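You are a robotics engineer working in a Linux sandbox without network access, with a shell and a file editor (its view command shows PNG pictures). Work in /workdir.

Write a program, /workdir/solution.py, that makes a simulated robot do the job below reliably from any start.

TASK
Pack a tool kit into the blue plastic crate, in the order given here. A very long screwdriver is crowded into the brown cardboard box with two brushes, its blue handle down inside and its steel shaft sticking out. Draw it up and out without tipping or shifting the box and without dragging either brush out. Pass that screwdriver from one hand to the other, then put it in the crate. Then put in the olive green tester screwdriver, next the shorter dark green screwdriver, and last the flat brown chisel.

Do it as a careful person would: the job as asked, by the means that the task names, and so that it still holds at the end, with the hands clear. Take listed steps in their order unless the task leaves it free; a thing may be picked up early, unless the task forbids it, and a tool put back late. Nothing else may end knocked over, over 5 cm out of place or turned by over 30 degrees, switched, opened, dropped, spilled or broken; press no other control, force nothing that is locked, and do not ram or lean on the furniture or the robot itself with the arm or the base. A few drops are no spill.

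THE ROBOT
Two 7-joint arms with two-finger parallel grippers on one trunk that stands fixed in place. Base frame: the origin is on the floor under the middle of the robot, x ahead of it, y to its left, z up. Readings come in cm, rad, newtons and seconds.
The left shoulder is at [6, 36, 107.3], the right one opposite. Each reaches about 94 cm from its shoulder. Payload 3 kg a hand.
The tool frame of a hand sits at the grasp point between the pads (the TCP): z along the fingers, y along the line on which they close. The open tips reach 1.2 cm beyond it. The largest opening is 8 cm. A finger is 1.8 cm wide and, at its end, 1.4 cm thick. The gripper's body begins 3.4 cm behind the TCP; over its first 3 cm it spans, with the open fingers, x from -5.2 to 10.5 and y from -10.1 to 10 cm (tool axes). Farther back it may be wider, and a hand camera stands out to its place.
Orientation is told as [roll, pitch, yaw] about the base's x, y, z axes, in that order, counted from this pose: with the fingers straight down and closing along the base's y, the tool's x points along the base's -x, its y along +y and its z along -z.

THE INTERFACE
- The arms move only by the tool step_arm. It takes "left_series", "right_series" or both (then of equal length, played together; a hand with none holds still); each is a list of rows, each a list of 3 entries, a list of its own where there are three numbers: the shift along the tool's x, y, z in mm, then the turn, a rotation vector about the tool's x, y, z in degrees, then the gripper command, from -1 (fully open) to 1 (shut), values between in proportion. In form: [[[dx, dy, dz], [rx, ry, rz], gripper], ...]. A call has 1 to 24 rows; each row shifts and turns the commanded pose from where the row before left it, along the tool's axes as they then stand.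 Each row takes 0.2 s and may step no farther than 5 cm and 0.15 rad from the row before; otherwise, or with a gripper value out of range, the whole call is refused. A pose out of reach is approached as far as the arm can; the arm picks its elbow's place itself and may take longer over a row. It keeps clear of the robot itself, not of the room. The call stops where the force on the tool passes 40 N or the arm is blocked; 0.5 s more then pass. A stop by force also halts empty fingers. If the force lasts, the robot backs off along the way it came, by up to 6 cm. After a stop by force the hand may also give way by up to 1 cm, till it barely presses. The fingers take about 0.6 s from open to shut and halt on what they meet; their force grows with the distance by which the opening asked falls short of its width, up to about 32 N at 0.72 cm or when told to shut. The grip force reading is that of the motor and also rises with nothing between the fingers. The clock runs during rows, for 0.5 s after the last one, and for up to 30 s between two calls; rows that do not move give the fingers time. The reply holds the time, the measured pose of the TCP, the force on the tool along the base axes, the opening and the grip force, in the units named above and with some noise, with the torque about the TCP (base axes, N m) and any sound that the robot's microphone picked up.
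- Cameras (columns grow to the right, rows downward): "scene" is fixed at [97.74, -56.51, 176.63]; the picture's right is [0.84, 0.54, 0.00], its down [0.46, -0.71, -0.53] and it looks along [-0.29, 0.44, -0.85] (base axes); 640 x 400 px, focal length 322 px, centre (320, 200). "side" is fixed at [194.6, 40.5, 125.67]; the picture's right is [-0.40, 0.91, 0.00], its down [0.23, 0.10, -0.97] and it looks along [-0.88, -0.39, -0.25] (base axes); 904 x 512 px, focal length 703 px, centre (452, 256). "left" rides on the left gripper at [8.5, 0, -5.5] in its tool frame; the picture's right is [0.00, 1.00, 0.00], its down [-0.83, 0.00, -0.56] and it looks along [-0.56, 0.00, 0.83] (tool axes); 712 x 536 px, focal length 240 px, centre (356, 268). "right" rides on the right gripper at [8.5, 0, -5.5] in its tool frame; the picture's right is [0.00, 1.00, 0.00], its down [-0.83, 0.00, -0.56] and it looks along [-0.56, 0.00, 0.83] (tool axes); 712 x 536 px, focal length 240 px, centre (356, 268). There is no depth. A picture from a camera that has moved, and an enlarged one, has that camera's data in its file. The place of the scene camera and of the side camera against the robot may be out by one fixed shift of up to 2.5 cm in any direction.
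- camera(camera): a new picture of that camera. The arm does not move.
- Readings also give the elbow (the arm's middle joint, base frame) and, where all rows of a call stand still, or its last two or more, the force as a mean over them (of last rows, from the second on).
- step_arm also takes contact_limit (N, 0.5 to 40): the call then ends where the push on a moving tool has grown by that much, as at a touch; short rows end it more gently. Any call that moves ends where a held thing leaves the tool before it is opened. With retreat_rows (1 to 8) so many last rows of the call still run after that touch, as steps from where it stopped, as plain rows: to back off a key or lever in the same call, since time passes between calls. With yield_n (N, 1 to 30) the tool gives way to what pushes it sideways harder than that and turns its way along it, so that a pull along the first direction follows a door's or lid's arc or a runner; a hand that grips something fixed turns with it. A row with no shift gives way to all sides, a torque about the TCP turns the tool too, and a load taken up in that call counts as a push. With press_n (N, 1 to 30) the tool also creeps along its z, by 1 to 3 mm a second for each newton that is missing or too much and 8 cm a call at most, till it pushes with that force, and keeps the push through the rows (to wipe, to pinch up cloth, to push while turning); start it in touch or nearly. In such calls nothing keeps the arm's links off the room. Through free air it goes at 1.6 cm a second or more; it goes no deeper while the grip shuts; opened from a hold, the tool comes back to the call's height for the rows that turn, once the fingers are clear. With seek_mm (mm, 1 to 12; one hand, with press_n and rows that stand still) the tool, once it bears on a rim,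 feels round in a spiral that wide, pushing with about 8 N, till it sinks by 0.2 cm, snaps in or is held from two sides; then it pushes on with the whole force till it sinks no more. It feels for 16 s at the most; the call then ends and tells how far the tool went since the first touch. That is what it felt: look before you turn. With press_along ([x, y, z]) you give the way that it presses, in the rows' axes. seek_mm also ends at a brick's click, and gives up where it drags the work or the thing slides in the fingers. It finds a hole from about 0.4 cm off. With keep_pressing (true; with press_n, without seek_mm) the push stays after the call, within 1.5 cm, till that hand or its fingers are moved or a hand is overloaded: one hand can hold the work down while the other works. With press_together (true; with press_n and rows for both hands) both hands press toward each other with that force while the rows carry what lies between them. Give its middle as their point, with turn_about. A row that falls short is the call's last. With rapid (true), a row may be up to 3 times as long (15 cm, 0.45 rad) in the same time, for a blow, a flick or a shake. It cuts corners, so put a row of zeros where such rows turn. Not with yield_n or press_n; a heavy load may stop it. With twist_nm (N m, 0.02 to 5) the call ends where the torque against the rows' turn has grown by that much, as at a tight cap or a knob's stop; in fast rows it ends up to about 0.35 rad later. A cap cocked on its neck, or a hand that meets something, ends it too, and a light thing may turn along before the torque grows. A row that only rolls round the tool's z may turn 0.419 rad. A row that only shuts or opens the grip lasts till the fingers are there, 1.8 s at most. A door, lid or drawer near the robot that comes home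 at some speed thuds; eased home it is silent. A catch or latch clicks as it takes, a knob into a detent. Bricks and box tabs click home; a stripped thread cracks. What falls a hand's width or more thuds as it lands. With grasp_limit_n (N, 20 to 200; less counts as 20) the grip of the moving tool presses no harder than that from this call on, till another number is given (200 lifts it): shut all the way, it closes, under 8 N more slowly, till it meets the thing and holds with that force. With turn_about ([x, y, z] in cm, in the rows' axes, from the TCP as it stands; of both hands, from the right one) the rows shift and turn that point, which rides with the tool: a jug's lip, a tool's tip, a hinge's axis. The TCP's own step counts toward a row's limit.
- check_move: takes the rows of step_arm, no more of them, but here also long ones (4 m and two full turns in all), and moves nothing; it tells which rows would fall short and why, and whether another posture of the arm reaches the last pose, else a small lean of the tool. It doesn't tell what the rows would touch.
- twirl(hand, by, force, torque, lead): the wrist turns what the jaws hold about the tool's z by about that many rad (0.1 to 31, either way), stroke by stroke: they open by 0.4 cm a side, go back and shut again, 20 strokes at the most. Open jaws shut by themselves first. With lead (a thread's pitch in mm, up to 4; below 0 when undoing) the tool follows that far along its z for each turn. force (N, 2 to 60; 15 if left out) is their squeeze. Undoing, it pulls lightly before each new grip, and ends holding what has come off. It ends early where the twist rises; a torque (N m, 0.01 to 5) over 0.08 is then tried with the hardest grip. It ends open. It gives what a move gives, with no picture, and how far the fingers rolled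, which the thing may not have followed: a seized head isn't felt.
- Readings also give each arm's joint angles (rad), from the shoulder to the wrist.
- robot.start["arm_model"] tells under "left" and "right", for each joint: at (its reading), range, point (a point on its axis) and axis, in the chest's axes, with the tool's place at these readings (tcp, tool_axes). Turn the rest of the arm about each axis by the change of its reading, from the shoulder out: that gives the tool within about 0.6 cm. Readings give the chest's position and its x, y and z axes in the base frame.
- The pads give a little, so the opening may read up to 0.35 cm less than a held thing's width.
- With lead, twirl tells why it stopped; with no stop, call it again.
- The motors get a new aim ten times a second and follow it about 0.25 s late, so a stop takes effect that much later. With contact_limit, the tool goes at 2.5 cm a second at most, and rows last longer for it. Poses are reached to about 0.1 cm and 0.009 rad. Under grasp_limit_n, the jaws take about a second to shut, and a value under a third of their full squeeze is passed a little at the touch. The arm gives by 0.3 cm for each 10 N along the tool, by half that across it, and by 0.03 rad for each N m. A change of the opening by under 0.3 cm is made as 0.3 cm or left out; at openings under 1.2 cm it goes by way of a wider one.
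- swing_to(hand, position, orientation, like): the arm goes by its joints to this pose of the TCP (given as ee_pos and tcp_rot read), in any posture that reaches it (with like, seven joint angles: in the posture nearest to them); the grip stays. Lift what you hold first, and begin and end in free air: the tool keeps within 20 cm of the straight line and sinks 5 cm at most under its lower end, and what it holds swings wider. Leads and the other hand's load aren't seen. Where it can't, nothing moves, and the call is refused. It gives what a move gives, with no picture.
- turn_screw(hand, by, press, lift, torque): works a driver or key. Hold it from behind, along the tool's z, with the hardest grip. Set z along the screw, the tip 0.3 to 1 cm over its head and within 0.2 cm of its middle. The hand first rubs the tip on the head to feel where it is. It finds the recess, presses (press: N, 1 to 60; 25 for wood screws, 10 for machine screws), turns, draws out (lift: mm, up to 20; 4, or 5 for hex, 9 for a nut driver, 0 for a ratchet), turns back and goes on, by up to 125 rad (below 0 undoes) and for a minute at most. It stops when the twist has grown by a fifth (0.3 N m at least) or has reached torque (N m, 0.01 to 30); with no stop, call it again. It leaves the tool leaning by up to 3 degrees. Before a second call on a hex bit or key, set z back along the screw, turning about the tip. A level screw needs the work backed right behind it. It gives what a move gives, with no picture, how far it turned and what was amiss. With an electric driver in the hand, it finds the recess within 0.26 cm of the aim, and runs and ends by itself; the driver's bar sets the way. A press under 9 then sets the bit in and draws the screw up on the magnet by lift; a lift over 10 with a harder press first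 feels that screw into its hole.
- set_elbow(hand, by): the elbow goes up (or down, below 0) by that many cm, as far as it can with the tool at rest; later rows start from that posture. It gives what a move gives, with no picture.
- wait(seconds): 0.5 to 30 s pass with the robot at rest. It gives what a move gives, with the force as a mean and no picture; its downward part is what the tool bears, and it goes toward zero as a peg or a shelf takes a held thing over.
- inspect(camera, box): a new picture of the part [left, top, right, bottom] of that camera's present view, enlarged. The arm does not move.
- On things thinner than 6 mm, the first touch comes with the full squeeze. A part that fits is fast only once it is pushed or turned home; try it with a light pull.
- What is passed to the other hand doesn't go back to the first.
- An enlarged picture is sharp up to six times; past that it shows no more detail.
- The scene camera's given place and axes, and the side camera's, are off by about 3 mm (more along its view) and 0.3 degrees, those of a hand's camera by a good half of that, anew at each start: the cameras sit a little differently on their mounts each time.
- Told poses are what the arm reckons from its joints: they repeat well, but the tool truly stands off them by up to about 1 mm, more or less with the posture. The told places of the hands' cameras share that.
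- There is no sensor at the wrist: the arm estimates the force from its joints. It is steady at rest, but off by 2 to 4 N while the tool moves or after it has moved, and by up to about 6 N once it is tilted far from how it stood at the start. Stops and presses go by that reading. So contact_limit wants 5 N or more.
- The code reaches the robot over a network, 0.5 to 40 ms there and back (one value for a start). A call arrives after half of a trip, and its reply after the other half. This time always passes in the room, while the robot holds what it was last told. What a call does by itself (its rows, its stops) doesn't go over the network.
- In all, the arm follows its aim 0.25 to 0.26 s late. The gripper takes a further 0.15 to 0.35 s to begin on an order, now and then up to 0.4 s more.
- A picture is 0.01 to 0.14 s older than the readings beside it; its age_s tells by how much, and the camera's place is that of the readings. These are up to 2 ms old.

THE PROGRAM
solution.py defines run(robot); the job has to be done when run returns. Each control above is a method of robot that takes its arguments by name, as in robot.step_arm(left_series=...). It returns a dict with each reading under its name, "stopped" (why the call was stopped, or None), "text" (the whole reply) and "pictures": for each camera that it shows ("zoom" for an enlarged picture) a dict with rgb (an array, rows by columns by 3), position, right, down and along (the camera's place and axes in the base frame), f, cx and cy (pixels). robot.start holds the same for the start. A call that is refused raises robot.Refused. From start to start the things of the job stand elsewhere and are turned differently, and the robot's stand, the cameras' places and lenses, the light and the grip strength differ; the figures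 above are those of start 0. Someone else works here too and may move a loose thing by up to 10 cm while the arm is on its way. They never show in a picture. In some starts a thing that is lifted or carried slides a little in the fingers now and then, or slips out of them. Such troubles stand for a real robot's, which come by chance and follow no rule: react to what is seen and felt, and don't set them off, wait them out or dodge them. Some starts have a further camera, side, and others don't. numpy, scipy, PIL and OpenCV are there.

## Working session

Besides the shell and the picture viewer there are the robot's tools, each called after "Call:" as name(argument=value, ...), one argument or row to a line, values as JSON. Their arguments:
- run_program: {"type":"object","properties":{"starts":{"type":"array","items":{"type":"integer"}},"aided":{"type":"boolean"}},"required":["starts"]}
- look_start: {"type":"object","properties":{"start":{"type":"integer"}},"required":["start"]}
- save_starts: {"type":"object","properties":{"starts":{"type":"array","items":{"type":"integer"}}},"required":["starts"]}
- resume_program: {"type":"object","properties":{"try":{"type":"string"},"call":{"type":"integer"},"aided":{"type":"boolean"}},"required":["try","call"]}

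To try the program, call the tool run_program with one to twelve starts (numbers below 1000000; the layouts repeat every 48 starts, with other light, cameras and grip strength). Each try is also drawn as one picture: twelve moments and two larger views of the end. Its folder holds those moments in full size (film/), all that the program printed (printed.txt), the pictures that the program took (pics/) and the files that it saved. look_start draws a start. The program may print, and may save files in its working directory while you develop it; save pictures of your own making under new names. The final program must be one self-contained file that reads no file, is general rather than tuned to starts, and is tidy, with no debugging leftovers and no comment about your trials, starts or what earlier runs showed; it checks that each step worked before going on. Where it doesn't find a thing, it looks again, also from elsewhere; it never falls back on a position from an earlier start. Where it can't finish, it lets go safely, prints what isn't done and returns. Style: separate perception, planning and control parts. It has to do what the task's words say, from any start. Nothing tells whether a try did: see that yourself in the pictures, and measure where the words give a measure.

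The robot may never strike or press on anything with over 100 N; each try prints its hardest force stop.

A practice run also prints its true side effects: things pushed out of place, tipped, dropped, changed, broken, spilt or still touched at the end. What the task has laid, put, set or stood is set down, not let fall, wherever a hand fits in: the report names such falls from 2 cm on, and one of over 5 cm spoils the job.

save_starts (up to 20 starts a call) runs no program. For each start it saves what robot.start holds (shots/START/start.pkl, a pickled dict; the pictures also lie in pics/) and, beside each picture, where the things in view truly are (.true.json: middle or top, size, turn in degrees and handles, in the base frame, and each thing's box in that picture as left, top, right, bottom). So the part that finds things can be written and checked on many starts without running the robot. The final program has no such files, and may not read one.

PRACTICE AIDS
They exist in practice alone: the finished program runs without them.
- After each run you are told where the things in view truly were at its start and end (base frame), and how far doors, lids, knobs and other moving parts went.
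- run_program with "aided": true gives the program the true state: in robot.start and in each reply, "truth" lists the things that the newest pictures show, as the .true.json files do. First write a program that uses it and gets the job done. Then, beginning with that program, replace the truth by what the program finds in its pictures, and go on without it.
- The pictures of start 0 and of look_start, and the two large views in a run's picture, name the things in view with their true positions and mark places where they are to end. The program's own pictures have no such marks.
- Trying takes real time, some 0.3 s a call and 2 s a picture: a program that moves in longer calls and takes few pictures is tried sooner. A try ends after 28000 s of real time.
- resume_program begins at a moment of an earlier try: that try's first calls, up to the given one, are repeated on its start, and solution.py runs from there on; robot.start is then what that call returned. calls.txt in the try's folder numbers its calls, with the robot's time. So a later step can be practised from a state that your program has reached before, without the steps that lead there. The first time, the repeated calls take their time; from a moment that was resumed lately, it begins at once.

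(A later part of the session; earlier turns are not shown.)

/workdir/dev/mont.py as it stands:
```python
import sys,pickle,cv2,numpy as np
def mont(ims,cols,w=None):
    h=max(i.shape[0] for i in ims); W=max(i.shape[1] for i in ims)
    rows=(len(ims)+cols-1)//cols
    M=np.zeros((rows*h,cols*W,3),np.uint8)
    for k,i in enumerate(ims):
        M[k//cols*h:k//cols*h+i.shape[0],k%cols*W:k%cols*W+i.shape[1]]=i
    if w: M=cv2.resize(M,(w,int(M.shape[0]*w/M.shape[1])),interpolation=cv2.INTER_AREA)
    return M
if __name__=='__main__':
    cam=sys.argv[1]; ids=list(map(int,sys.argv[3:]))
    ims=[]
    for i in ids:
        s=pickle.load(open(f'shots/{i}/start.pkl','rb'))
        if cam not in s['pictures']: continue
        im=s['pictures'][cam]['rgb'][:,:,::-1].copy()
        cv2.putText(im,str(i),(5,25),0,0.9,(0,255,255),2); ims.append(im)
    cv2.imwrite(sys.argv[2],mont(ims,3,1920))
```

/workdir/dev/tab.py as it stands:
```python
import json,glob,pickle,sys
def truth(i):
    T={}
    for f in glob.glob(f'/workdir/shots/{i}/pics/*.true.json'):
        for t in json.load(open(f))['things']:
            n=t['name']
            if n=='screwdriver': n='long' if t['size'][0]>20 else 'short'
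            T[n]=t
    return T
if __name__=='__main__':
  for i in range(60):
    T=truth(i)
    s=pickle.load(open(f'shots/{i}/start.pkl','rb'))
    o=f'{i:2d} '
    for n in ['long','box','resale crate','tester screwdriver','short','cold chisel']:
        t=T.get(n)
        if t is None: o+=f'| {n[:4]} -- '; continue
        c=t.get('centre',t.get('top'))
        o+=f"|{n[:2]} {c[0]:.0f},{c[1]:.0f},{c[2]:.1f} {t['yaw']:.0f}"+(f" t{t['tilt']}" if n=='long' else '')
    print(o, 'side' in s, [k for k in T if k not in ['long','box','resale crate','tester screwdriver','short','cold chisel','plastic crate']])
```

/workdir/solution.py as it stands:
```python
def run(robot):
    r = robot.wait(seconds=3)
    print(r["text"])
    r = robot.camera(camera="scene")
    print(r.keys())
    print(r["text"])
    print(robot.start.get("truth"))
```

```bash
cd /workdir
cat > dev/base.py <<'E'
import time
import numpy as np
from scipy.spatial.transform import Rotation as Rot
R0 = np.diag([-1.0, 1.0, -1.0])
def rpy(r,p,y): return Rot.from_euler('xyz',[r,p,y]).as_matrix()@R0
class Bot:
    def __init__(s, robot):
        s.r=robot; s.last=robot.start; s.g={'left':-1,'right':-1}
    def pose(s,h): return np.array(s.last[h+'_ee_pos']), rpy(*s.last[h+'_tcp_rot'])
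    def rows(s,h,p1,R1,step=4.5,n=None):
        p,R=s.pose(h); p1=np.array(p1,float); rv=Rot.from_matrix(R.T@R1).as_rotvec()
        n=n or max(1,int(np.ceil(max(np.linalg.norm(p1-p)/step,np.linalg.norm(rv)/0.14))))
        out=[]
        for k in range(n):
            Rk=R@Rot.from_rotvec(rv*k/n).as_matrix()
            out.append([list(Rk.T@(p1-p)/n*10),list(np.degrees(rv/n)),s.g[h]])
        return out
    def go(s,h,p,R,step=4.5,**kw):
        rows=s.rows(h,p,R,step)
        for i in range(0,len(rows),24):
            t=time.time()
            s.last=s.r.step_arm(**{h+'_series':rows[i:i+24]},**kw)
            print('go',h,np.round(p,1),'->',s.last[h+'_ee_pos'],s.last[h+'_tcp_rot'],'F',s.last[h+'_ft_force'],'M',s.last[h+'_moment'],'w',s.last[h+'_gripper_width'],s.last['stopped'],list(s.last['pictures']),'t',s.last['t'],round(time.time()-t,1))
            if s.last['stopped']: break
        return s.last
    def grip(s,h,g,n=1,**kw):
        s.g[h]=g
        s.last=s.r.step_arm(**{h+'_series':[[[0,0,0],[0,0,0],g]]*n},**kw)
        print('grip',h,g,s.last[h+'_gripper_width'],s.last[h+'_finger_force'],s.last[h+'_ft_force'],s.last['stopped'],s.last['t'])
E
cat dev/base.py > solution.py; cat >> solution.py <<'E'
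def run(robot):
    b=Bot(robot)
    t=time.time(); z=robot.inspect(camera='side',box=[540,0,740,120]); print(time.time()-t, z.keys(), {k:(v.shape if k=='rgb' else v) for k,v in z['pictures']['zoom'].items()}, z['text'])
    b.go('left',[55,18,115],rpy(0,0,np.pi/2))
    print(b.last['text']); print(b.last.keys())
    robot.inspect(camera='side',box=[500,0,760,170])
    b.go('right',[62,-14,100],rpy(0,-0.59,0))
    b.go('right',[62,-14,100],rpy(0,0.59,0))
    robot.camera(camera='right')
    robot.inspect(camera='right',box=[236,178,476,358])
    robot.inspect(camera='right',box=[0,0,356,268])
    robot.inspect(camera='right',box=[100,200,400,250])
    b.go('right',[62,-14,100],rpy(0,0,0))
    c=robot.check_move(right_series=[[[-400,0,200],[0,0,0],-1]]); print(c)
    c=robot.check_move(right_series=[[[-100,0,100],[0,0,0],-1]]); print(c)
    c=robot.check_move(right_series=[[[70,250,-150],[0,0,0],-1]]); print(c)
E
```

```text
(no output)
```

Call:
run_program(
  starts=[0],
)

```text
start 0: the program ran to its end; ended at 9 s after 13 calls; force stops 0; side effects: none; picture: runs/006_start0/film.png
truly, at the start (base frame, cm): screwdriver middle [81.7, -30.6, 76.1], turned -90.0 degrees; resale crate top [90.3, 24.7, 76.2], turned -166.0 degrees; tester screwdriver middle [71.6, -8.6, 75.7], turned 43.0 degrees; screwdriver middle [58.2, -15.2, 75.8], turned 177.0 degrees; cold chisel middle [58.2, -36.9, 75.5], turned 118.0 degrees; box middle [103.4, -27.0, 82.5], turned 36.0 degrees
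truly, at the end (base frame, cm): screwdriver middle [81.7, -30.6, 76.1], turned -90.0 degrees; resale crate top [90.3, 24.7, 76.2], turned -166.0 degrees; tester screwdriver middle [71.6, -8.6, 75.7], turned 43.0 degrees; screwdriver middle [58.2, -15.2, 75.8], turned 177.0 degrees; cold chisel middle [58.2, -36.9, 75.5], turned 118.0 degrees; box middle [103.4, -27.0, 82.5], turned 36.0 degrees; wire brush middle [97.0, -26.2, 86.1], turned 34.0 degrees; hand brush middle [98.5, -30.5, 89.4], turned 36.0 degrees
5.05]
left_tcp_rot: [0.004, -0.002, 1.574]
left_ft_force: [0.7, -2.1, 0.9]
left_moment: [0.25, 0.04, 0.14]
left_gripper_width: 7.99
left_finger_force: 0.1
left_joint angles: [0.244, -0.12, 0.103, 2.002, 0.012, 1.264, 1.916]
left_elbow: [10.0, 34.12, 139.7]
right_ee_pos: [49.94, -31.37, 119.6]
right_tcp_rot: [0.0, 0.0, 0.0]
right_ft_force: [0.6, 1.1, 1.0]
right_moment: [-0.12, 0.01, 0.07]
right_gripper_width: 7.99
right_finger_force: 0.0
right_joint angles: [0.014, -0.377, 0.077, 2.142, 0.028, 1.374, 0.08]
right_elbow: [2.02, -35.42, 139.7]
left joints allow a turn about the tool's z of: [5.585, -0.175]
chest position: [-0.03, 0.01, 107.31]
chest axes: [[1.0, 0.0, 0.0], [0.0, 1.0, 0.0], [0.0, 0.0, 1.0]]
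dict_keys(['stopped', 'text', 't', 'left_ee_pos', 'left_tcp_rot', 'left_ft_force', 'left_moment', 'left_gripper_width', 'left_finger_force', 'left_joint angles', 'left_elbow', 'right_ee_pos', 'right_tcp_rot', 'right_ft_force', 'right_moment', 'right_gripper_width', 'right_finger_force', 'right_joint angles', 'right_elbow', "left joints allow a turn about the tool's z of", 'chest position', 'chest axes', 'pictures'])
go right [ 62 -14 100] -> [61.97, -13.95, 100.07] [-0.005, -0.59, -0.002] F [-0.6, -0.1, 1.1] M [0.17, 0.1, 0.12] w 7.99 None [] t 5.1 1.7
go right [ 62 -14 100] -> [62.01, -14.07, 100.01] [0.009, 0.586, 0.01] F [-0.1, 1.0, 1.4] M [-0.17, -0.25, 0.06] w 7.99 None [] t 7.5 2.0
go right [ 62 -14 100] -> [62.02, -14.06, 100.0] [-0.002, 0.004, -0.001] F [1.1, 0.4, -0.9] M [0.14, -0.05, 0.03] w 7.99 None [] t 9.3 1.2
{'stopped': None, 'text': 'right hand would fall short: row 1 (row 1: the arm is stretched; short by 20.6 cm and 0.0 rad; no clear posture reaches the last pose from here)', 'right hand would fall short': 'row 1 (row 1: the arm is stretched; short by 20.6 cm and 0.0 rad; no clear posture reaches the last pose from here)', 'pictures': {}}
{'stopped': None, 'text': 'every row is in reach', 'every row is in reach': '', 'pictures': {}}
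{'stopped': None, 'text': 'right hand would fall short: row 1 (row 1: the arm would meet the other arm; short by 3.7 cm and 0.0 rad; no clear posture reaches the last pose from here; it does with the tool turned by [0.367, 0.367, 0.0] rad about the base axes)', 'right hand would fall short': 'row 1 (row 1: the arm would meet the other arm; short by 3.7 cm and 0.0 rad; no clear posture reaches the last pose from here; it does with the tool turned by [0.367, 0.367, 0.0] rad about the base axes)', 'pictures': {}}
```

```bash
cd /workdir && ls -R runs/006_start0 | head -50; head -8 runs/006_start0/printed.txt; cat runs/006_start0/calls.txt | cut -c1-200; python3 - <<'E'
import glob,cv2,sys
sys.path.insert(0,'dev')
from mont import mont
fs=sorted(glob.glob('runs/006_start0/pics/*zoom*.png'))
ims=[cv2.imread(f) for f in fs]
print([(f,i.shape) for f,i in zip(fs,ims)])
cv2.imwrite('dev/m1.png',mont(ims[:4],2))
E
cat runs/006_start0/pics/*zoom*.json
```

```text
runs/006_start0:
calls.txt
film
film.png
pics
printed.txt
solution.py

runs/006_start0/film:
00_0s.png
01_0s.png
02_0s.png
03_5s.png
04_5s.png
05_5s.png
06_5s.png
07_5s.png
08_5s.png
09_9s.png
10_9s.png
11_9s.png

runs/006_start0/pics:
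000_left.json
000_left.png
000_right.json
000_right.png
000_scene.json
000_scene.png
000_side.json
000_side.png
001_zoom.json
001_zoom.png
003_zoom.json
003_zoom.png
007_right.json
007_right.png
008_zoom.json
008_zoom.png
009_zoom.json
009_zoom.png
010_zoom.json
010_zoom.png
1.1600303649902344 dict_keys(['stopped', 'text', '4.27 times; it has an f, cx and cy of its own', 'pictures']) {'position': array([194.6 ,  40.5 , 125.67]), 'right': array([-0.4048,  0.9144,  0.    ]), 'down': array([ 0.2304,  0.102 , -0.9677]), 'along': array([-0.8849, -0.3917, -0.252 ]), 'f': 3001.0, 'cx': -350.1, 'cy': 1092.3, 'age_s': 0.1, 'rgb': (512, 904, 3)} 4.27 times; it has an f, cx and cy of its own
go left [ 55  18 115] -> [55.02, 18.02, 115.05] [0.004, -0.002, 1.574] F [0.7, -2.1, 0.9] M [0.25, 0.04, 0.14] w 7.99 None [] t 3.1 1.8
t: 3.1
left_ee_pos: [55.02, 18.02, 115.05]
left_tcp_rot: [0.004, -0.002, 1.574]
left_ft_force: [0.7, -2.1, 0.9]
left_moment: [0.25, 0.04, 0.14]
left_gripper_width: 7.99
1 0.1 s inspect
2 3.1 s step_arm
3 3.1 s inspect
4 5.1 s step_arm
5 7.5 s step_arm
6 7.5 s camera
7 7.5 s inspect
8 7.6 s inspect
9 7.6 s inspect
10 9.3 s step_arm
11 9.3 s check_move
12 9.3 s check_move
13 9.3 s check_move
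[('runs/006_start0/pics/001_zoom.png', (512, 904, 3)), ('runs/006_start0/pics/003_zoom.png', (512, 904, 3)), ('runs/006_start0/pics/008_zoom.png', (536, 712, 3)), ('runs/006_start0/pics/009_zoom.png', (536, 712, 3)), ('runs/006_start0/pics/010_zoom.png', (536, 712, 3))]
{"position": [194.6, 40.5, 125.67], "right": [-0.4048, 0.9144, 0.0], "down": [0.2304, 0.102, -0.9677], "along": [-0.8849, -0.3917, -0.252], "f": 3001.0, "cx": -350.1, "cy": 1092.3, "age_s": 0.1}{"position": [194.6, 40.5, 125.67], "right": [-0.4048, 0.9144, 0.0], "down": [0.2304, 0.102, -0.9677], "along": [-0.8849, -0.3917, -0.252], "f": 2118.3, "cx": -84.1, "cy": 771.0, "age_s": 0.116}{"position": [58.04, -14.08, 109.32], "right": [-0.0062, 1.0, 0.0088], "down": [0.9999, 0.0061, 0.0101], "along": [0.0101, 0.0088, -0.9999], "f": 712.5, "cx": 356.0, "cy": 268.0, "age_s": 0.045}{"position": [58.04, -14.09, 109.32], "right": [-0.0062, 1.0, 0.0087], "down": [0.9999, 0.0061, 0.01], "along": [0.01, 0.0087, -0.9999], "f": 480.3, "cx": 712.0, "cy": 536.0, "age_s": 0.031}{"position": [58.04, -14.09, 109.32], "right": [-0.0061, 1.0, 0.0086], "down": [0.9999, 0.0061, 0.01], "along": [0.0099, 0.0087, -0.9999], "f": 570.0, "cx": 607.6, "cy": 370.1, "age_s": 0.018}
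```

View /workdir/dev/m1.png

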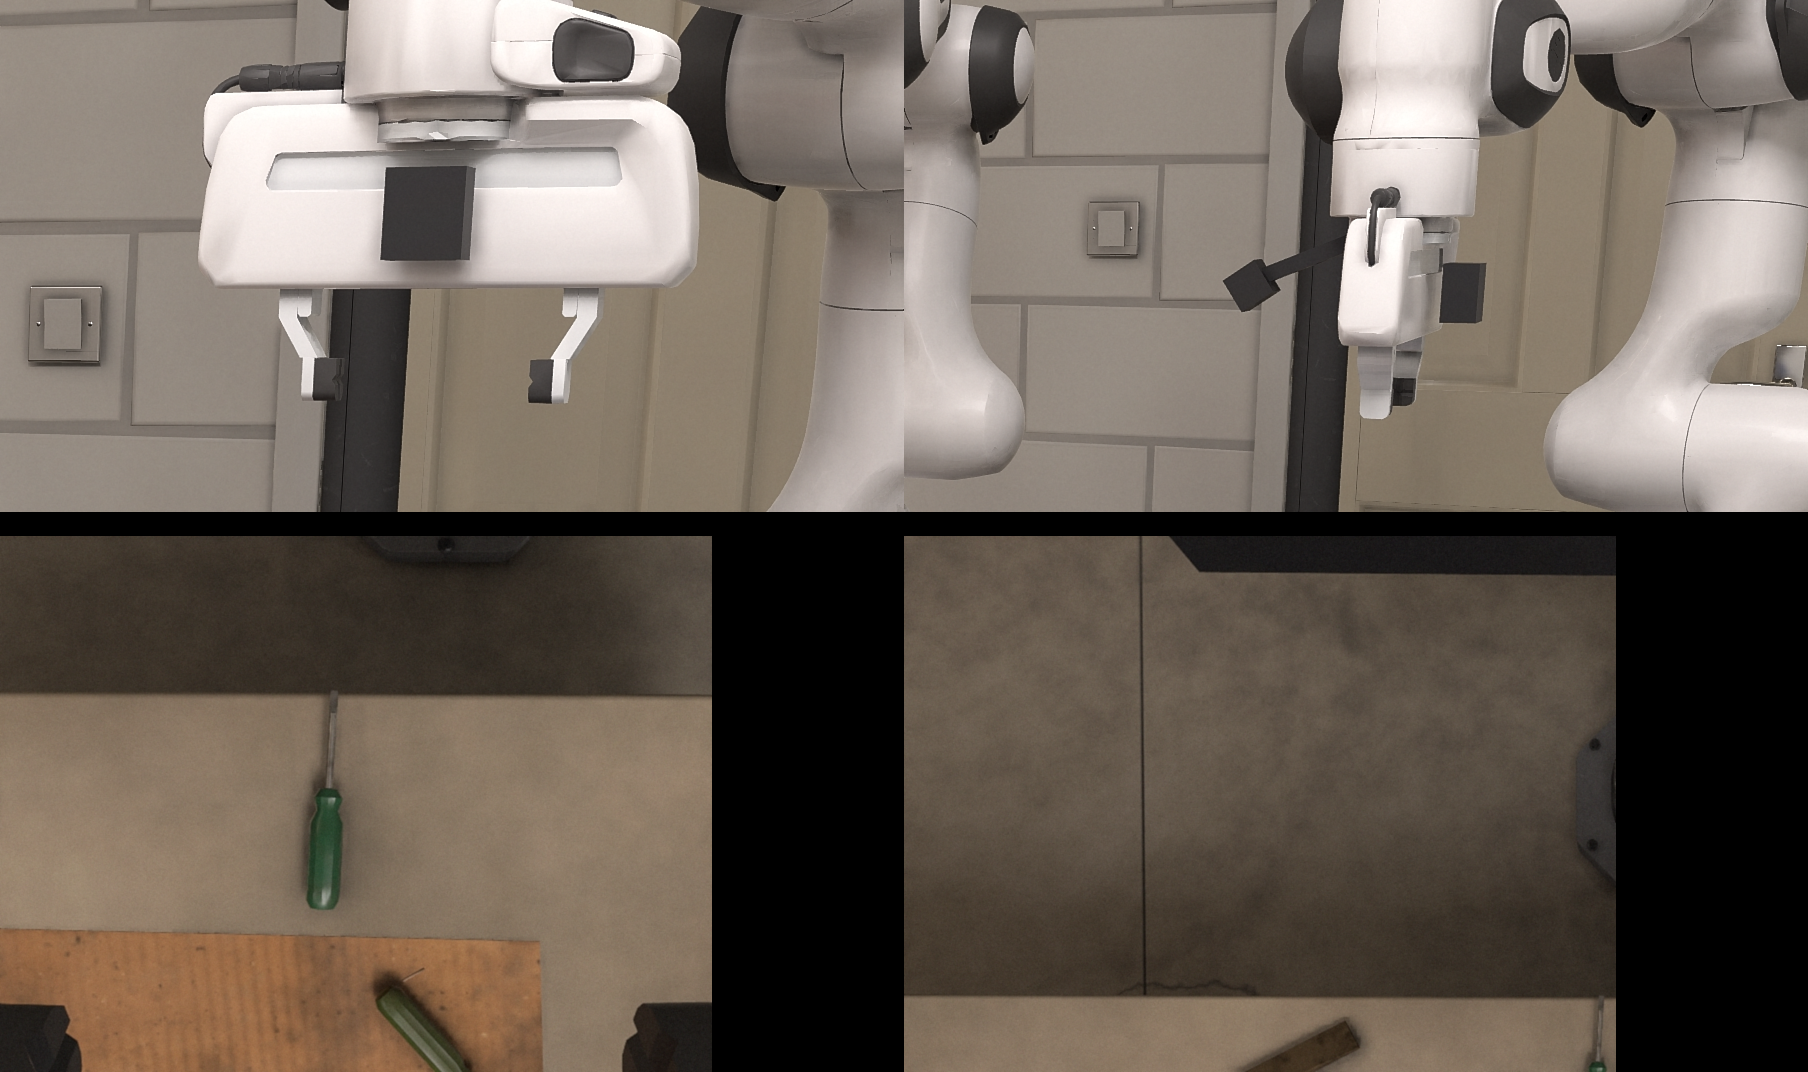

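View /workdir/runs/006_start0/pics/007_right.png

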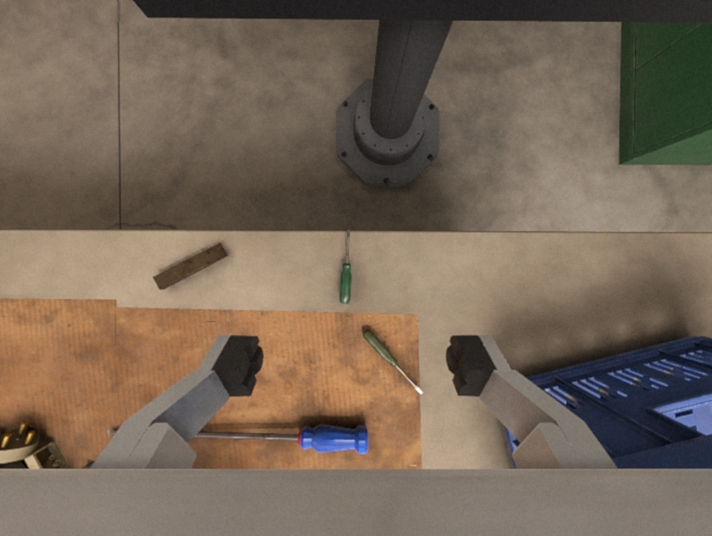

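```bash
cd /workdir && cat shots/20/pics/000_right.true.json; echo; cat shots/20/pics/000_scene.true.json; echo; python3 - <<'E'
import sys,numpy as np
sys.path.insert(0,'dev')
from tab import truth
for i in range(60):
    T=truth(i); b=T['box']
    for n in ['hand brush','wire brush']:
        if n in T:
            t=T[n]; a=np.radians(b['yaw']); d=np.array(t['centre'])-b['centre']
            print(i,n,np.round([d[0]*np.cos(a)+d[1]*np.sin(a),-d[0]*np.sin(a)+d[1]*np.cos(a),t['centre'][2]],1),t['size'],(t['yaw']-b['yaw']+180)%360-180,t['tilt'],t['foot_top_z'])
E
```

```text
{"time_s": 0.0, "things": [{"name": "screwdriver", "centre": [71.7, -30.6, 76.1], "size": [36.8, 3.1, 3.1], "yaw": -90.0, "tilt": 2, "foot_top_z": [73.8, 78.3], "box": [240, 235, 411, 251]}, {"name": "resale crate", "top": [70.0, 30.7, 76.2], "size": [36.2, 26.2], "yaw": -178.0}, {"name": "tester screwdriver", "centre": [58.6, 0.6, 75.7], "size": [11.8, 1.4, 1.4], "yaw": -142.0, "tilt": 0, "foot_top_z": [75.0, 76.4], "box": [473, 150, 501, 204]}, {"name": "screwdriver", "centre": [50.2, -15.9, 75.8], "size": [10.2, 1.5, 1.5], "yaw": 136.0, "tilt": 0, "foot_top_z": [75.0, 76.5], "box": [378, 99, 428, 153]}, {"name": "cold chisel", "centre": [47.3, -37.9, 75.5], "size": [10.2, 2.2, 1.1], "yaw": -77.0, "tilt": 1, "foot_top_z": [74.9, 76.1], "box": [235, 88, 300, 121]}, {"name": "box", "centre": [83.7, -26.5, 82.5], "size": [17.0, 13.0, 15.0], "yaw": 101.0, "tilt": 0, "foot_top_z": [75.0, 90.0], "box": [289, 255, 388, 354]}, {"name": "hand brush", "centre": [84.9, -32.5, 89.4], "size": [28.4, 3.6, 7.8], "yaw": 101.0, "tilt": 0, "foot_top_z": [85.5, 93.3], "handles": [[86.5, -40.8, 91.8]], "box": [266, 320, 383, 352]}, {"name": "plastic crate", "centre": [70.0, 30.7, 83.5], "size": [40.0, 30.0, 17.0], "yaw":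 -178.0, "tilt": 0, "foot_top_z": [75.0, 92.0], "handles": [[89.5, 31.2, 90.5], [50.5, 30.1, 90.5]], "box": [512, 124, 712, 359]}, {"name": "wire brush", "centre": [80.3, -32.1, 86.1], "size": [26.6, 3.0, 4.0], "yaw": 99.0, "tilt": 45, "foot_top_z": [75.3, 96.9], "handles": [[80.9, -36.5, 92.4]], "box": [261, 309, 321, 351]}]}
{"time_s": 0.0, "things": [{"name": "screwdriver", "centre": [71.7, -30.6, 76.1], "size": [36.8, 3.1, 3.1], "yaw": -90.0, "tilt": 2, "foot_top_z": [73.8, 78.3], "box": [246, 255, 342, 342]}, {"name": "resale crate", "top": [70.0, 30.7, 76.2], "size": [36.2, 26.2], "yaw": -178.0}, {"name": "tester screwdriver", "centre": [58.6, 0.6, 75.7], "size": [11.8, 1.4, 1.4], "yaw": -142.0, "tilt": 0, "foot_top_z": [75.0, 76.4], "box": [323, 207, 356, 215]}, {"name": "screwdriver", "centre": [50.2, -15.9, 75.8], "size": [10.2, 1.5, 1.5], "yaw": 136.0, "tilt": 0, "foot_top_z": [75.0, 76.5], "box": [284, 209, 290, 236]}, {"name": "cold chisel", "centre": [47.3, -37.9, 75.5], "size": [10.2, 2.2, 1.1], "yaw": -77.0, "tilt": 1, "foot_top_z": [74.9, 76.1], "box": [217, 243, 243, 271]}, {"name": "box", "centre": [83.7, -26.5, 82.5], "size": [17.0, 13.0, 15.0], "yaw": 101.0, "tilt": 0, "foot_top_z": [75.0, 90.0], "box": [294, 268, 372, 358]}, {"name": "hand brush", "centre": [84.9, -32.5, 89.4], "size": [28.4, 3.6, 7.8], "yaw": 101.0, "tilt": 0, "foot_top_z": [85.5, 93.3], "handles": [[86.5, -40.8, 91.8]], "box": [281, 279, 356, 377]}, {"name": "plastic crate", "centre": [70.0, 30.7, 83.5], "size": [40.0, 30.0, 17.0], "yaw": -178.0, "tilt": 0, "foot_top_z": [75.0, 92.0], "handles": [[89.5, 31.2, 90.5], [50.5, 30.1, 90.5]], "box": [354, 104, 508, 242]}, {"name": "wire brush", "centre": [80.3, -32.1, 86.1], "size": [26.6, 3.0, 4.0], "yaw": 99.0, "tilt": 45, "foot_top_z":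 [75.3, 96.9], "handles": [[80.9, -36.5, 92.4]], "box": [281, 292, 333, 337]}]}
11 hand brush [-6.1  0.  89.4] [28.4, 3.6, 7.8] 0.0 0 [85.5, 93.3]
20 hand brush [-6.1 -0.  89.4] [28.4, 3.6, 7.8] 0.0 0 [85.5, 93.3]
20 wire brush [-4.8  4.4 86.1] [26.6, 3.0, 4.0] -2.0 45 [75.3, 96.9]
22 hand brush [-6.3  0.6 89.2] [28.4, 3.6, 7.8] -1.0 6 [84.0, 94.4]
22 wire brush [-4.6  4.2 86. ] [26.6, 3.0, 4.0] 2.0 45 [75.3, 96.8]
26 hand brush [-6.3  0.1 89.4] [28.4, 3.6, 7.8] -1.0 8 [83.7, 95.1]
32 hand brush [-6.1 -0.  89.4] [28.4, 3.6, 7.8] 0.0 0 [85.5, 93.3]
34 hand brush [-6.1  0.  89.4] [28.4, 3.6, 7.8] 0.0 0 [85.5, 93.3]
36 hand brush [-5.7 -0.1 89.2] [28.4, 3.6, 7.8] 0.0 1 [85.1, 93.3]
37 hand brush [-6.  -0.1 89.4] [28.4, 3.6, 7.8] 0.0 0 [85.5, 93.3]
37 wire brush [-4.7  4.5 86.1] [26.6, 3.0, 4.0] -2.0 45 [75.3, 96.9]
40 hand brush [-6.1 -0.1 89.4] [28.4, 3.6, 7.8] 0.0 0 [85.5, 93.3]
40 wire brush [-4.9  4.4 86.1] [26.6, 3.0, 4.0] -2.0 45 [75.3, 96.9]
43 hand brush [-6.1 -0.  89.4] [28.4, 3.6, 7.8] 0.0 0 [85.5, 93.3]
43 wire brush [-4.8  4.4 86.1] [26.6, 3.0, 4.0] -2.0 45 [75.3, 96.9]
58 hand brush [-6.  -0.1 89.4] [28.4, 3.6, 7.8] 0.0 0 [85.5, 93.3]
```

```bash
cd /workdir
cat dev/base.py > solution.py; cat >> solution.py <<'E'
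def both(b,pl,Rl,pr,Rr):
    n=max(len(b.rows('left',pl,Rl)),len(b.rows('right',pr,Rr)))
    b.last=b.r.step_arm(left_series=b.rows('left',pl,Rl,n=n),right_series=b.rows('right',pr,Rr,n=n))
def zoom(robot,h,pic,x,y):
    P=np.array([[a,c,75] for a in x for c in y])-pic['position']
    u=P@pic['right']/(P@pic['along'])*pic['f']+pic['cx']; v=P@pic['down']/(P@pic['along'])*pic['f']+pic['cy']
    robot.inspect(camera=h,box=[int(max(0,u.min())),int(max(0,v.min())),int(min(712,u.max())),int(min(536,v.max()))])
def run(robot):
    b=Bot(robot)
    both(b,[64,14,115],rpy(0,.35,0),[64,-24,115],rpy(0,.35,0))
    p=robot.camera(camera='right')['pictures']['right']; zoom(robot,'right',p,(42,88),(-53,5))
    p=robot.camera(camera='left')['pictures']['left']; zoom(robot,'left',p,(42,88),(-20,35))
    both(b,[76,26,115],rpy(0,0,0),[76,-18,115],rpy(0,0,0))
    robot.camera(camera='right'); robot.camera(camera='left')
E
```

```text
(no output)
```

Call:
run_program(
  starts=[99,100,102,114,116,118,122,123,130,132,133,140],
)

```text
start 99: the program ran to its end; ended at 4 s after 8 calls; force stops 0; side effects: none; picture: runs/007_start99/film.png
truly, at the start (base frame, cm): screwdriver middle [80.4, -31.0, 76.0], turned -71.0 degrees; resale crate top [96.7, 28.0, 76.2], turned -174.0 degrees; tester screwdriver middle [58.7, 4.7, 75.7], turned -178.0 degrees; screwdriver middle [71.1, -10.0, 75.8], turned 165.0 degrees; cold chisel middle [61.5, -35.5, 75.5], turned -127.0 degrees; box middle [89.8, -8.7, 82.5], turned -122.0 degrees
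truly, at the end (base frame, cm): screwdriver middle [80.4, -31.0, 76.0], turned -71.0 degrees; resale crate top [96.7, 28.0, 76.2], turned -174.0 degrees; tester screwdriver middle [58.7, 4.7, 75.7], turned -178.0 degrees; screwdriver middle [71.1, -10.0, 75.8], turned 165.0 degrees; cold chisel middle [61.5, -35.5, 75.5], turned -127.0 degrees; box middle [89.8, -8.7, 82.5], turned -122.0 degrees; hand brush middle [93.0, -3.6, 89.4], turned -122.0 degrees; wire brush middle [96.0, -7.1, 86.0], turned -121.0 degrees; plastic crate middle [96.7, 28.0, 83.5], turned -174.0 degrees

start 100: the program ran to its end; ended at 4 s after 8 calls; force stops 0; side effects: none; picture: runs/007_start100/film.png
truly, at the start (base frame, cm): screwdriver middle [76.7, -30.6, 76.1], turned -90.0 degrees; resale crate top [86.3, 27.3, 76.2], turned -178.0 degrees; tester screwdriver middle [58.5, -9.0, 75.7], turned -168.0 degrees; screwdriver middle [66.5, -15.1, 75.8], turned -162.0 degrees; cold chisel middle [55.6, -28.5, 75.5], turned -117.0 degrees; box middle [84.7, -1.0, 82.7], turned -66.0 degrees; hand brush middle [82.2, 4.6, 89.6], turned -66.0 degrees
truly, at the end (base frame, cm): screwdriver middle [76.7, -30.6, 76.1], turned -90.0 degrees; resale crate top [86.3, 27.3, 76.2], turned -178.0 degrees; tester screwdriver middle [58.5, -9.0, 75.7], turned -168.0 degrees; screwdriver middle [66.5, -15.1, 75.8], turned -162.0 degrees; cold chisel middle [55.6, -28.5, 75.5], turned -117.0 degrees; box middle [84.7, -1.0, 82.7], turned -66.0 degrees; hand brush middle [82.2, 4.6, 89.6], turned -66.0 degrees; plastic crate middle [86.3, 27.3, 83.5], turned -178.0 degrees; wire brush middle [86.6, 4.6, 86.3], turned -66.0 degrees

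start 102: the program ran to its end; ended at 5 s after 8 calls; force stops 0; side effects: none; picture: runs/007_start102/film.png
truly, at the start (base frame, cm): screwdriver middle [81.7, -25.6, 76.1], turned -90.0 degrees; resale crate top [78.7, 27.4, 76.2], turned 88.0 degrees; tester screwdriver middle [57.7, 14.9, 75.7], turned 76.0 degrees; screwdriver middle [63.2, -9.3, 75.8], turned -39.0 degrees; cold chisel middle [62.6, -23.3, 75.5], turned -18.0 degrees; box middle [99.5, -9.1, 82.5], turned 135.0 degrees
truly, at the end (base frame, cm): screwdriver middle [81.7, -25.6, 76.1], turned -90.0 degrees; resale crate top [78.7, 27.4, 76.2], turned 88.0 degrees; tester screwdriver middle [57.7, 14.9, 75.7], turned 76.0 degrees; screwdriver middle [63.2, -9.3, 75.8], turned -39.0 degrees; cold chisel middle [62.6, -23.3, 75.5], turned -18.0 degrees; box middle [99.5, -9.1, 82.5], turned 135.0 degrees; plastic crate middle [78.7, 27.4, 83.5], turned 88.0 degrees; hand brush middle [103.8, -13.3, 89.4], turned 135.0 degrees; wire brush middle [99.8, -15.6, 86.1], turned 133.0 degrees

start 114: the program ran to its end; ended at 3 s after 8 calls; force stops 0; side effects: none; picture: runs/007_start114/film.png
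truly, at the start (base frame, cm): screwdriver middle [81.9, -30.3, 76.0], turned -86.0 degrees; resale crate top [85.9, 23.6, 76.2], turned 162.0 degrees; tester screwdriver middle [64.3, -17.1, 75.7], turned -4.0 degrees; screwdriver middle [66.9, -11.1, 75.8], turned 171.0 degrees; cold chisel middle [59.4, -25.0, 75.5], turned 164.0 degrees; box middle [93.0, -16.1, 82.5], turned 49.0 degrees
truly, at the end (base frame, cm): screwdriver middle [81.9, -30.3, 76.0], turned -86.0 degrees; resale crate top [85.9, 23.6, 76.2], turned 162.0 degrees; tester screwdriver middle [64.3, -17.1, 75.7], turned -4.0 degrees; screwdriver middle [66.9, -11.1, 75.8], turned 171.0 degrees; cold chisel middle [59.4, -25.0, 75.5], turned 164.0 degrees; box middle [93.0, -16.1, 82.5], turned 49.0 degrees; hand brush middle [89.0, -20.7, 89.4], turned 49.0 degrees; wire brush middle [87.8, -15.9, 86.2], turned 18.0 degrees; plastic crate middle [85.9, 23.6, 83.5], turned 162.0 degrees

start 116: the program ran to its end; ended at 4 s after 8 calls; force stops 0; side effects: none; picture: runs/007_start116/film.png
truly, at the start (base frame, cm): screwdriver middle [71.7, -30.6, 76.1], turned -90.0 degrees; resale crate top [70.0, 30.7, 76.2], turned -178.0 degrees; tester screwdriver middle [58.6, 0.6, 75.7], turned -142.0 degrees; screwdriver middle [50.2, -15.9, 75.8], turned 136.0 degrees; cold chisel middle [47.3, -37.9, 75.5], turned -77.0 degrees; box middle [83.7, -26.5, 82.5], turned 101.0 degrees; plastic crate middle [70.0, 30.7, 83.5], turned -178.0 degrees; hand brush middle [84.9, -32.5, 89.4], turned 101.0 degrees; wire brush middle [80.3, -32.1, 86.1], turned 99.0 degrees
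truly, at the end (base frame, cm): screwdriver middle [71.7, -30.6, 76.1], turned -90.0 degrees; resale crate top [70.0, 30.7, 76.2], turned -178.0 degrees; tester screwdriver middle [58.6, 0.6, 75.7], turned -142.0 degrees; screwdriver middle [50.2, -15.9, 75.8], turned 136.0 degrees; cold chisel middle [47.3, -37.9, 75.5], turned -77.0 degrees; box middle [83.7, -26.5, 82.5], turned 101.0 degrees; hand brush middle [84.9, -32.5, 89.4], turned 101.0 degrees; wire brush middle [80.3, -32.1, 86.1], turned 99.0 degrees; plastic crate middle [70.0, 30.7, 83.5], turned -178.0 degrees

start 118: the program ran to its end; ended at 4 s after 8 calls; force stops 0; side effects: none; picture: runs/007_start118/film.png
truly, at the start (base frame, cm): screwdriver middle [68.0, -26.8, 76.0], turned -83.0 degrees; resale crate top [78.7, 29.3, 76.2], turned 104.0 degrees; tester screwdriver middle [54.1, -1.5, 75.7], turned -53.0 degrees; screwdriver middle [66.2, -6.3, 75.8], turned -174.0 degrees; cold chisel middle [73.4, 0.9, 75.5], turned -150.0 degrees; box middle [85.1, -23.2, 82.5], turned 49.0 degrees; hand brush middle [80.5, -27.6, 89.2], turned 48.0 degrees; wire brush middle [78.9, -23.9, 86.0], turned 51.0 degrees
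truly, at the end (base frame, cm): screwdriver middle [68.0, -26.8, 76.0], turned -83.0 degrees; resale crate top [78.7, 29.3, 76.2], turned 104.0 degrees; tester screwdriver middle [54.1, -1.5, 75.7], turned -53.0 degrees; screwdriver middle [66.2, -6.3, 75.8], turned -174.0 degrees; cold chisel middle [73.4, 0.9, 75.5], turned -150.0 degrees; box middle [85.1, -23.2, 82.5], turned 49.0 degrees; hand brush middle [80.5, -27.6, 89.2], turned 48.0 degrees; wire brush middle [78.9, -23.9, 86.0], turned 51.0 degrees; plastic crate middle [78.7, 29.3, 83.5], turned 104.0 degrees

start 122: the program ran to its end; ended at 5 s after 8 calls; force stops 0; side effects: none; picture: runs/007_start122/film.png
truly, at the start (base frame, cm): screwdriver middle [74.0, -27.0, 76.0], turned -86.0 degrees; resale crate top [75.8, 26.4, 76.2], turned -1.0 degrees; tester screwdriver middle [61.1, -2.4, 75.7], turned -164.0 degrees; screwdriver middle [64.6, -13.1, 75.8], turned -55.0 degrees; cold chisel middle [50.9, -28.9, 75.5], turned 93.0 degrees; box middle [81.5, -2.8, 82.6], turned -120.0 degrees; plug middle [71.6, -54.5, 76.8], turned 67.0 degrees; wire coil middle [77.9, -54.8, 80.0], turned -83.0 degrees; relay middle [79.5, -51.1, 79.1], turned -13.0 degrees; plastic crate middle [75.8, 26.4, 83.5], turned -1.0 degrees; casing middle [75.5, -51.4, 76.2], turned 27.0 degrees
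truly, at the end (base frame, cm): screwdriver middle [74.0, -27.0, 76.0], turned -86.0 degrees; resale crate top [75.8, 26.4, 76.2], turned -1.0 degrees; tester screwdriver middle [61.1, -2.4, 75.7], turned -164.0 degrees; screwdriver middle [64.6, -13.1, 75.8], turned -55.0 degrees; cold chisel middle [50.9, -28.9, 75.5], turned 93.0 degrees; box middle [81.5, -2.8, 82.6], turned -120.0 degrees; hand brush middle [84.7, 2.6, 89.4], turned -121.0 degrees; plastic crate middle [75.8, 26.4, 83.5], turned -1.0 degrees; wire brush middle [87.0, -0.4, 86.3], turned -113.0 degrees

start 123: the program ran to its end; ended at 4 s after 8 calls; force stops 0; side effects: none; picture: runs/007_start123/film.png
truly, at the start (base frame, cm): screwdriver middle [81.7, -30.6, 76.1], turned -90.0 degrees; resale crate top [98.3, 26.5, 76.2], turned -176.0 degrees; tester screwdriver middle [55.0, -13.9, 75.7], turned -74.0 degrees; screwdriver middle [65.7, -8.3, 75.8], turned 93.0 degrees; cold chisel middle [58.5, -34.7, 75.5], turned -168.0 degrees; box middle [103.2, -8.1, 82.5], turned 101.0 degrees
truly, at the end (base frame, cm): screwdriver middle [81.7, -30.6, 76.1], turned -90.0 degrees; resale crate top [98.3, 26.5, 76.2], turned -176.0 degrees; tester screwdriver middle [55.0, -13.9, 75.7], turned -74.0 degrees; screwdriver middle [65.7, -8.3, 75.8], turned 93.0 degrees; cold chisel middle [58.5, -34.7, 75.5], turned -168.0 degrees; box middle [103.2, -8.1, 82.5], turned 101.0 degrees; hand brush middle [104.4, -14.1, 89.4], turned 101.0 degrees; wire brush middle [99.8, -13.7, 86.1], turned 99.0 degrees; plastic crate middle [98.3, 26.5, 83.5], turned -176.0 degrees

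start 130: the program ran to its end; ended at 4 s after 8 calls; force stops 0; side effects: none; picture: runs/007_start130/film.png
truly, at the start (base frame, cm): screwdriver middle [65.7, -29.3, 76.0], turned -78.0 degrees; resale crate top [77.8, 31.5, 76.2], turned 167.0 degrees; tester screwdriver middle [55.0, -13.7, 75.7], turned -2.0 degrees; screwdriver middle [57.6, -8.4, 75.7], turned 157.0 degrees; cold chisel middle [50.4, -21.4, 75.5], turned 49.0 degrees; box middle [80.3, -13.9, 82.5], turned -57.0 degrees; hand brush middle [77.0, -8.8, 89.4], turned -57.0 degrees
truly, at the end (base frame, cm): screwdriver middle [65.7, -29.3, 76.0], turned -78.0 degrees; resale crate top [77.8, 31.5, 76.2], turned 167.0 degrees; tester screwdriver middle [55.0, -13.7, 75.7], turned -2.0 degrees; screwdriver middle [57.6, -8.4, 75.7], turned 157.0 degrees; cold chisel middle [50.4, -21.4, 75.5], turned 49.0 degrees; box middle [80.3, -13.9, 82.5], turned -57.0 degrees; hand brush middle [77.0, -8.8, 89.4], turned -57.0 degrees; wire brush middle [81.5, -7.6, 86.0], turned -57.0 degrees; plastic crate middle [77.8, 31.5, 83.5], turned 167.0 degrees

start 132: the program ran to its end; ended at 5 s after 8 calls; force stops 0; side effects: none; picture: runs/007_start132/film.png
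truly, at the start (base frame, cm): screwdriver middle [76.0, -22.4, 76.0], turned -83.0 degrees; resale crate top [81.5, 28.0, 76.2], turned -178.0 degrees; tester screwdriver middle [58.4, 6.0, 75.7], turned -32.0 degrees; screwdriver middle [53.9, -1.9, 75.8], turned 180.0 degrees; cold chisel middle [52.6, -22.8, 75.5], turned 178.0 degrees; box middle [84.0, -9.0, 82.5], turned 77.0 degrees; hand brush middle [82.8, -14.6, 89.2], turned 77.0 degrees; wire brush middle [79.0, -12.4, 85.9], turned 67.0 degrees
truly, at the end (base frame, cm): screwdriver middle [76.0, -22.4, 76.0], turned -83.0 degrees; resale crate top [81.5, 28.0, 76.2], turned -178.0 degrees; tester screwdriver middle [58.4, 6.0, 75.7], turned -32.0 degrees; screwdriver middle [53.9, -1.9, 75.8], turned 180.0 degrees; cold chisel middle [52.6, -22.8, 75.5], turned 178.0 degrees; box middle [84.0, -9.0, 82.5], turned 77.0 degrees; hand brush middle [82.8, -14.6, 89.2], turned 77.0 degrees; wire brush middle [79.0, -12.4, 85.9], turned 67.0 degrees; plastic crate middle [81.5, 28.0, 83.5], turned -178.0 degrees; shard middle [85.8, -37.6, 75.7], turned 147.0 degrees

start 133: the program ran to its end; ended at 3 s after 8 calls; force stops 0; side effects: none; picture: runs/007_start133/film.png
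truly, at the start (base frame, cm): screwdriver middle [81.7, -25.6, 76.1], turned -90.0 degrees; resale crate top [71.5, 27.1, 76.2], turned -10.0 degrees; tester screwdriver middle [55.6, -13.4, 75.7], turned 98.0 degrees; screwdriver middle [72.3, -2.8, 75.8], turned 69.0 degrees; cold chisel middle [66.0, -18.0, 75.5], turned 0.0 degrees; box middle [70.3, -31.2, 82.5], turned 135.0 degrees; hand brush middle [74.6, -35.4, 89.4], turned 135.0 degrees; wire brush middle [70.5, -37.7, 86.1], turned 133.0 degrees; plastic crate middle [71.5, 27.1, 83.5], turned -10.0 degrees
truly, at the end (base frame, cm): screwdriver middle [81.7, -25.6, 76.1], turned -90.0 degrees; resale crate top [71.5, 27.1, 76.2], turned -10.0 degrees; tester screwdriver middle [55.6, -13.4, 75.7], turned 98.0 degrees; screwdriver middle [72.3, -2.8, 75.8], turned 69.0 degrees; cold chisel middle [66.0, -18.0, 75.5], turned 0.0 degrees; box middle [70.3, -31.2, 82.5], turned 135.0 degrees; hand brush middle [74.6, -35.4, 89.4], turned 135.0 degrees; plastic crate middle [71.5, 27.1, 83.5], turned -10.0 degrees; wire brush middle [70.5, -37.7, 86.1], turned 133.0 degrees

start 140: the program ran to its end; ended at 4 s after 8 calls; force stops 0; side effects: none; picture: runs/007_start140/film.png
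truly, at the start (base frame, cm): screwdriver middle [83.1, -31.1, 76.0], turned -101.0 degrees; resale crate top [96.2, 25.9, 76.2], turned -11.0 degrees; tester screwdriver middle [73.6, -4.7, 75.7], turned 165.0 degrees; screwdriver middle [79.2, -14.7, 75.7], turned -10.0 degrees; cold chisel middle [58.2, -27.5, 75.5], turned -66.0 degrees; box middle [108.6, -19.4, 82.5], turned 18.0 degrees
truly, at the end (base frame, cm): screwdriver middle [83.1, -31.1, 76.0], turned -101.0 degrees; resale crate top [96.2, 25.9, 76.2], turned -11.0 degrees; tester screwdriver middle [73.6, -4.7, 75.7], turned 165.0 degrees; screwdriver middle [79.2, -14.7, 75.7], turned -10.0 degrees; cold chisel middle [58.2, -27.5, 75.5], turned -66.0 degrees; box middle [108.6, -19.4, 82.5], turned 18.0 degrees; hand brush middle [102.8, -21.3, 89.4], turned 18.0 degrees; plastic crate middle [96.2, 25.9, 83.5], turned -11.0 degrees; wire brush middle [102.6, -16.6, 86.1], turned 16.0 degrees
```

```bash
cd /workdir; ls runs/007_start99/pics; python3 - <<'E'
import glob,cv2,sys
sys.path.insert(0,'dev')
from mont import mont
ims=[]
for s in [114,116,122]:
    for f in ['003_zoom','005_zoom','007_right']:
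        ims.append(cv2.imread(f'runs/007_start{s}/pics/{f}.png'))
cv2.imwrite('dev/m1.png',mont(ims,3,1980))
E
```

```text
000_left.json
000_left.png
000_right.json
000_right.png
000_scene.json
000_scene.png
000_side.json
000_side.png
002_right.json
002_right.png
003_zoom.json
003_zoom.png
004_left.json
004_left.png
005_zoom.json
005_zoom.png
007_right.json
007_right.png
008_left.json
008_left.png
```

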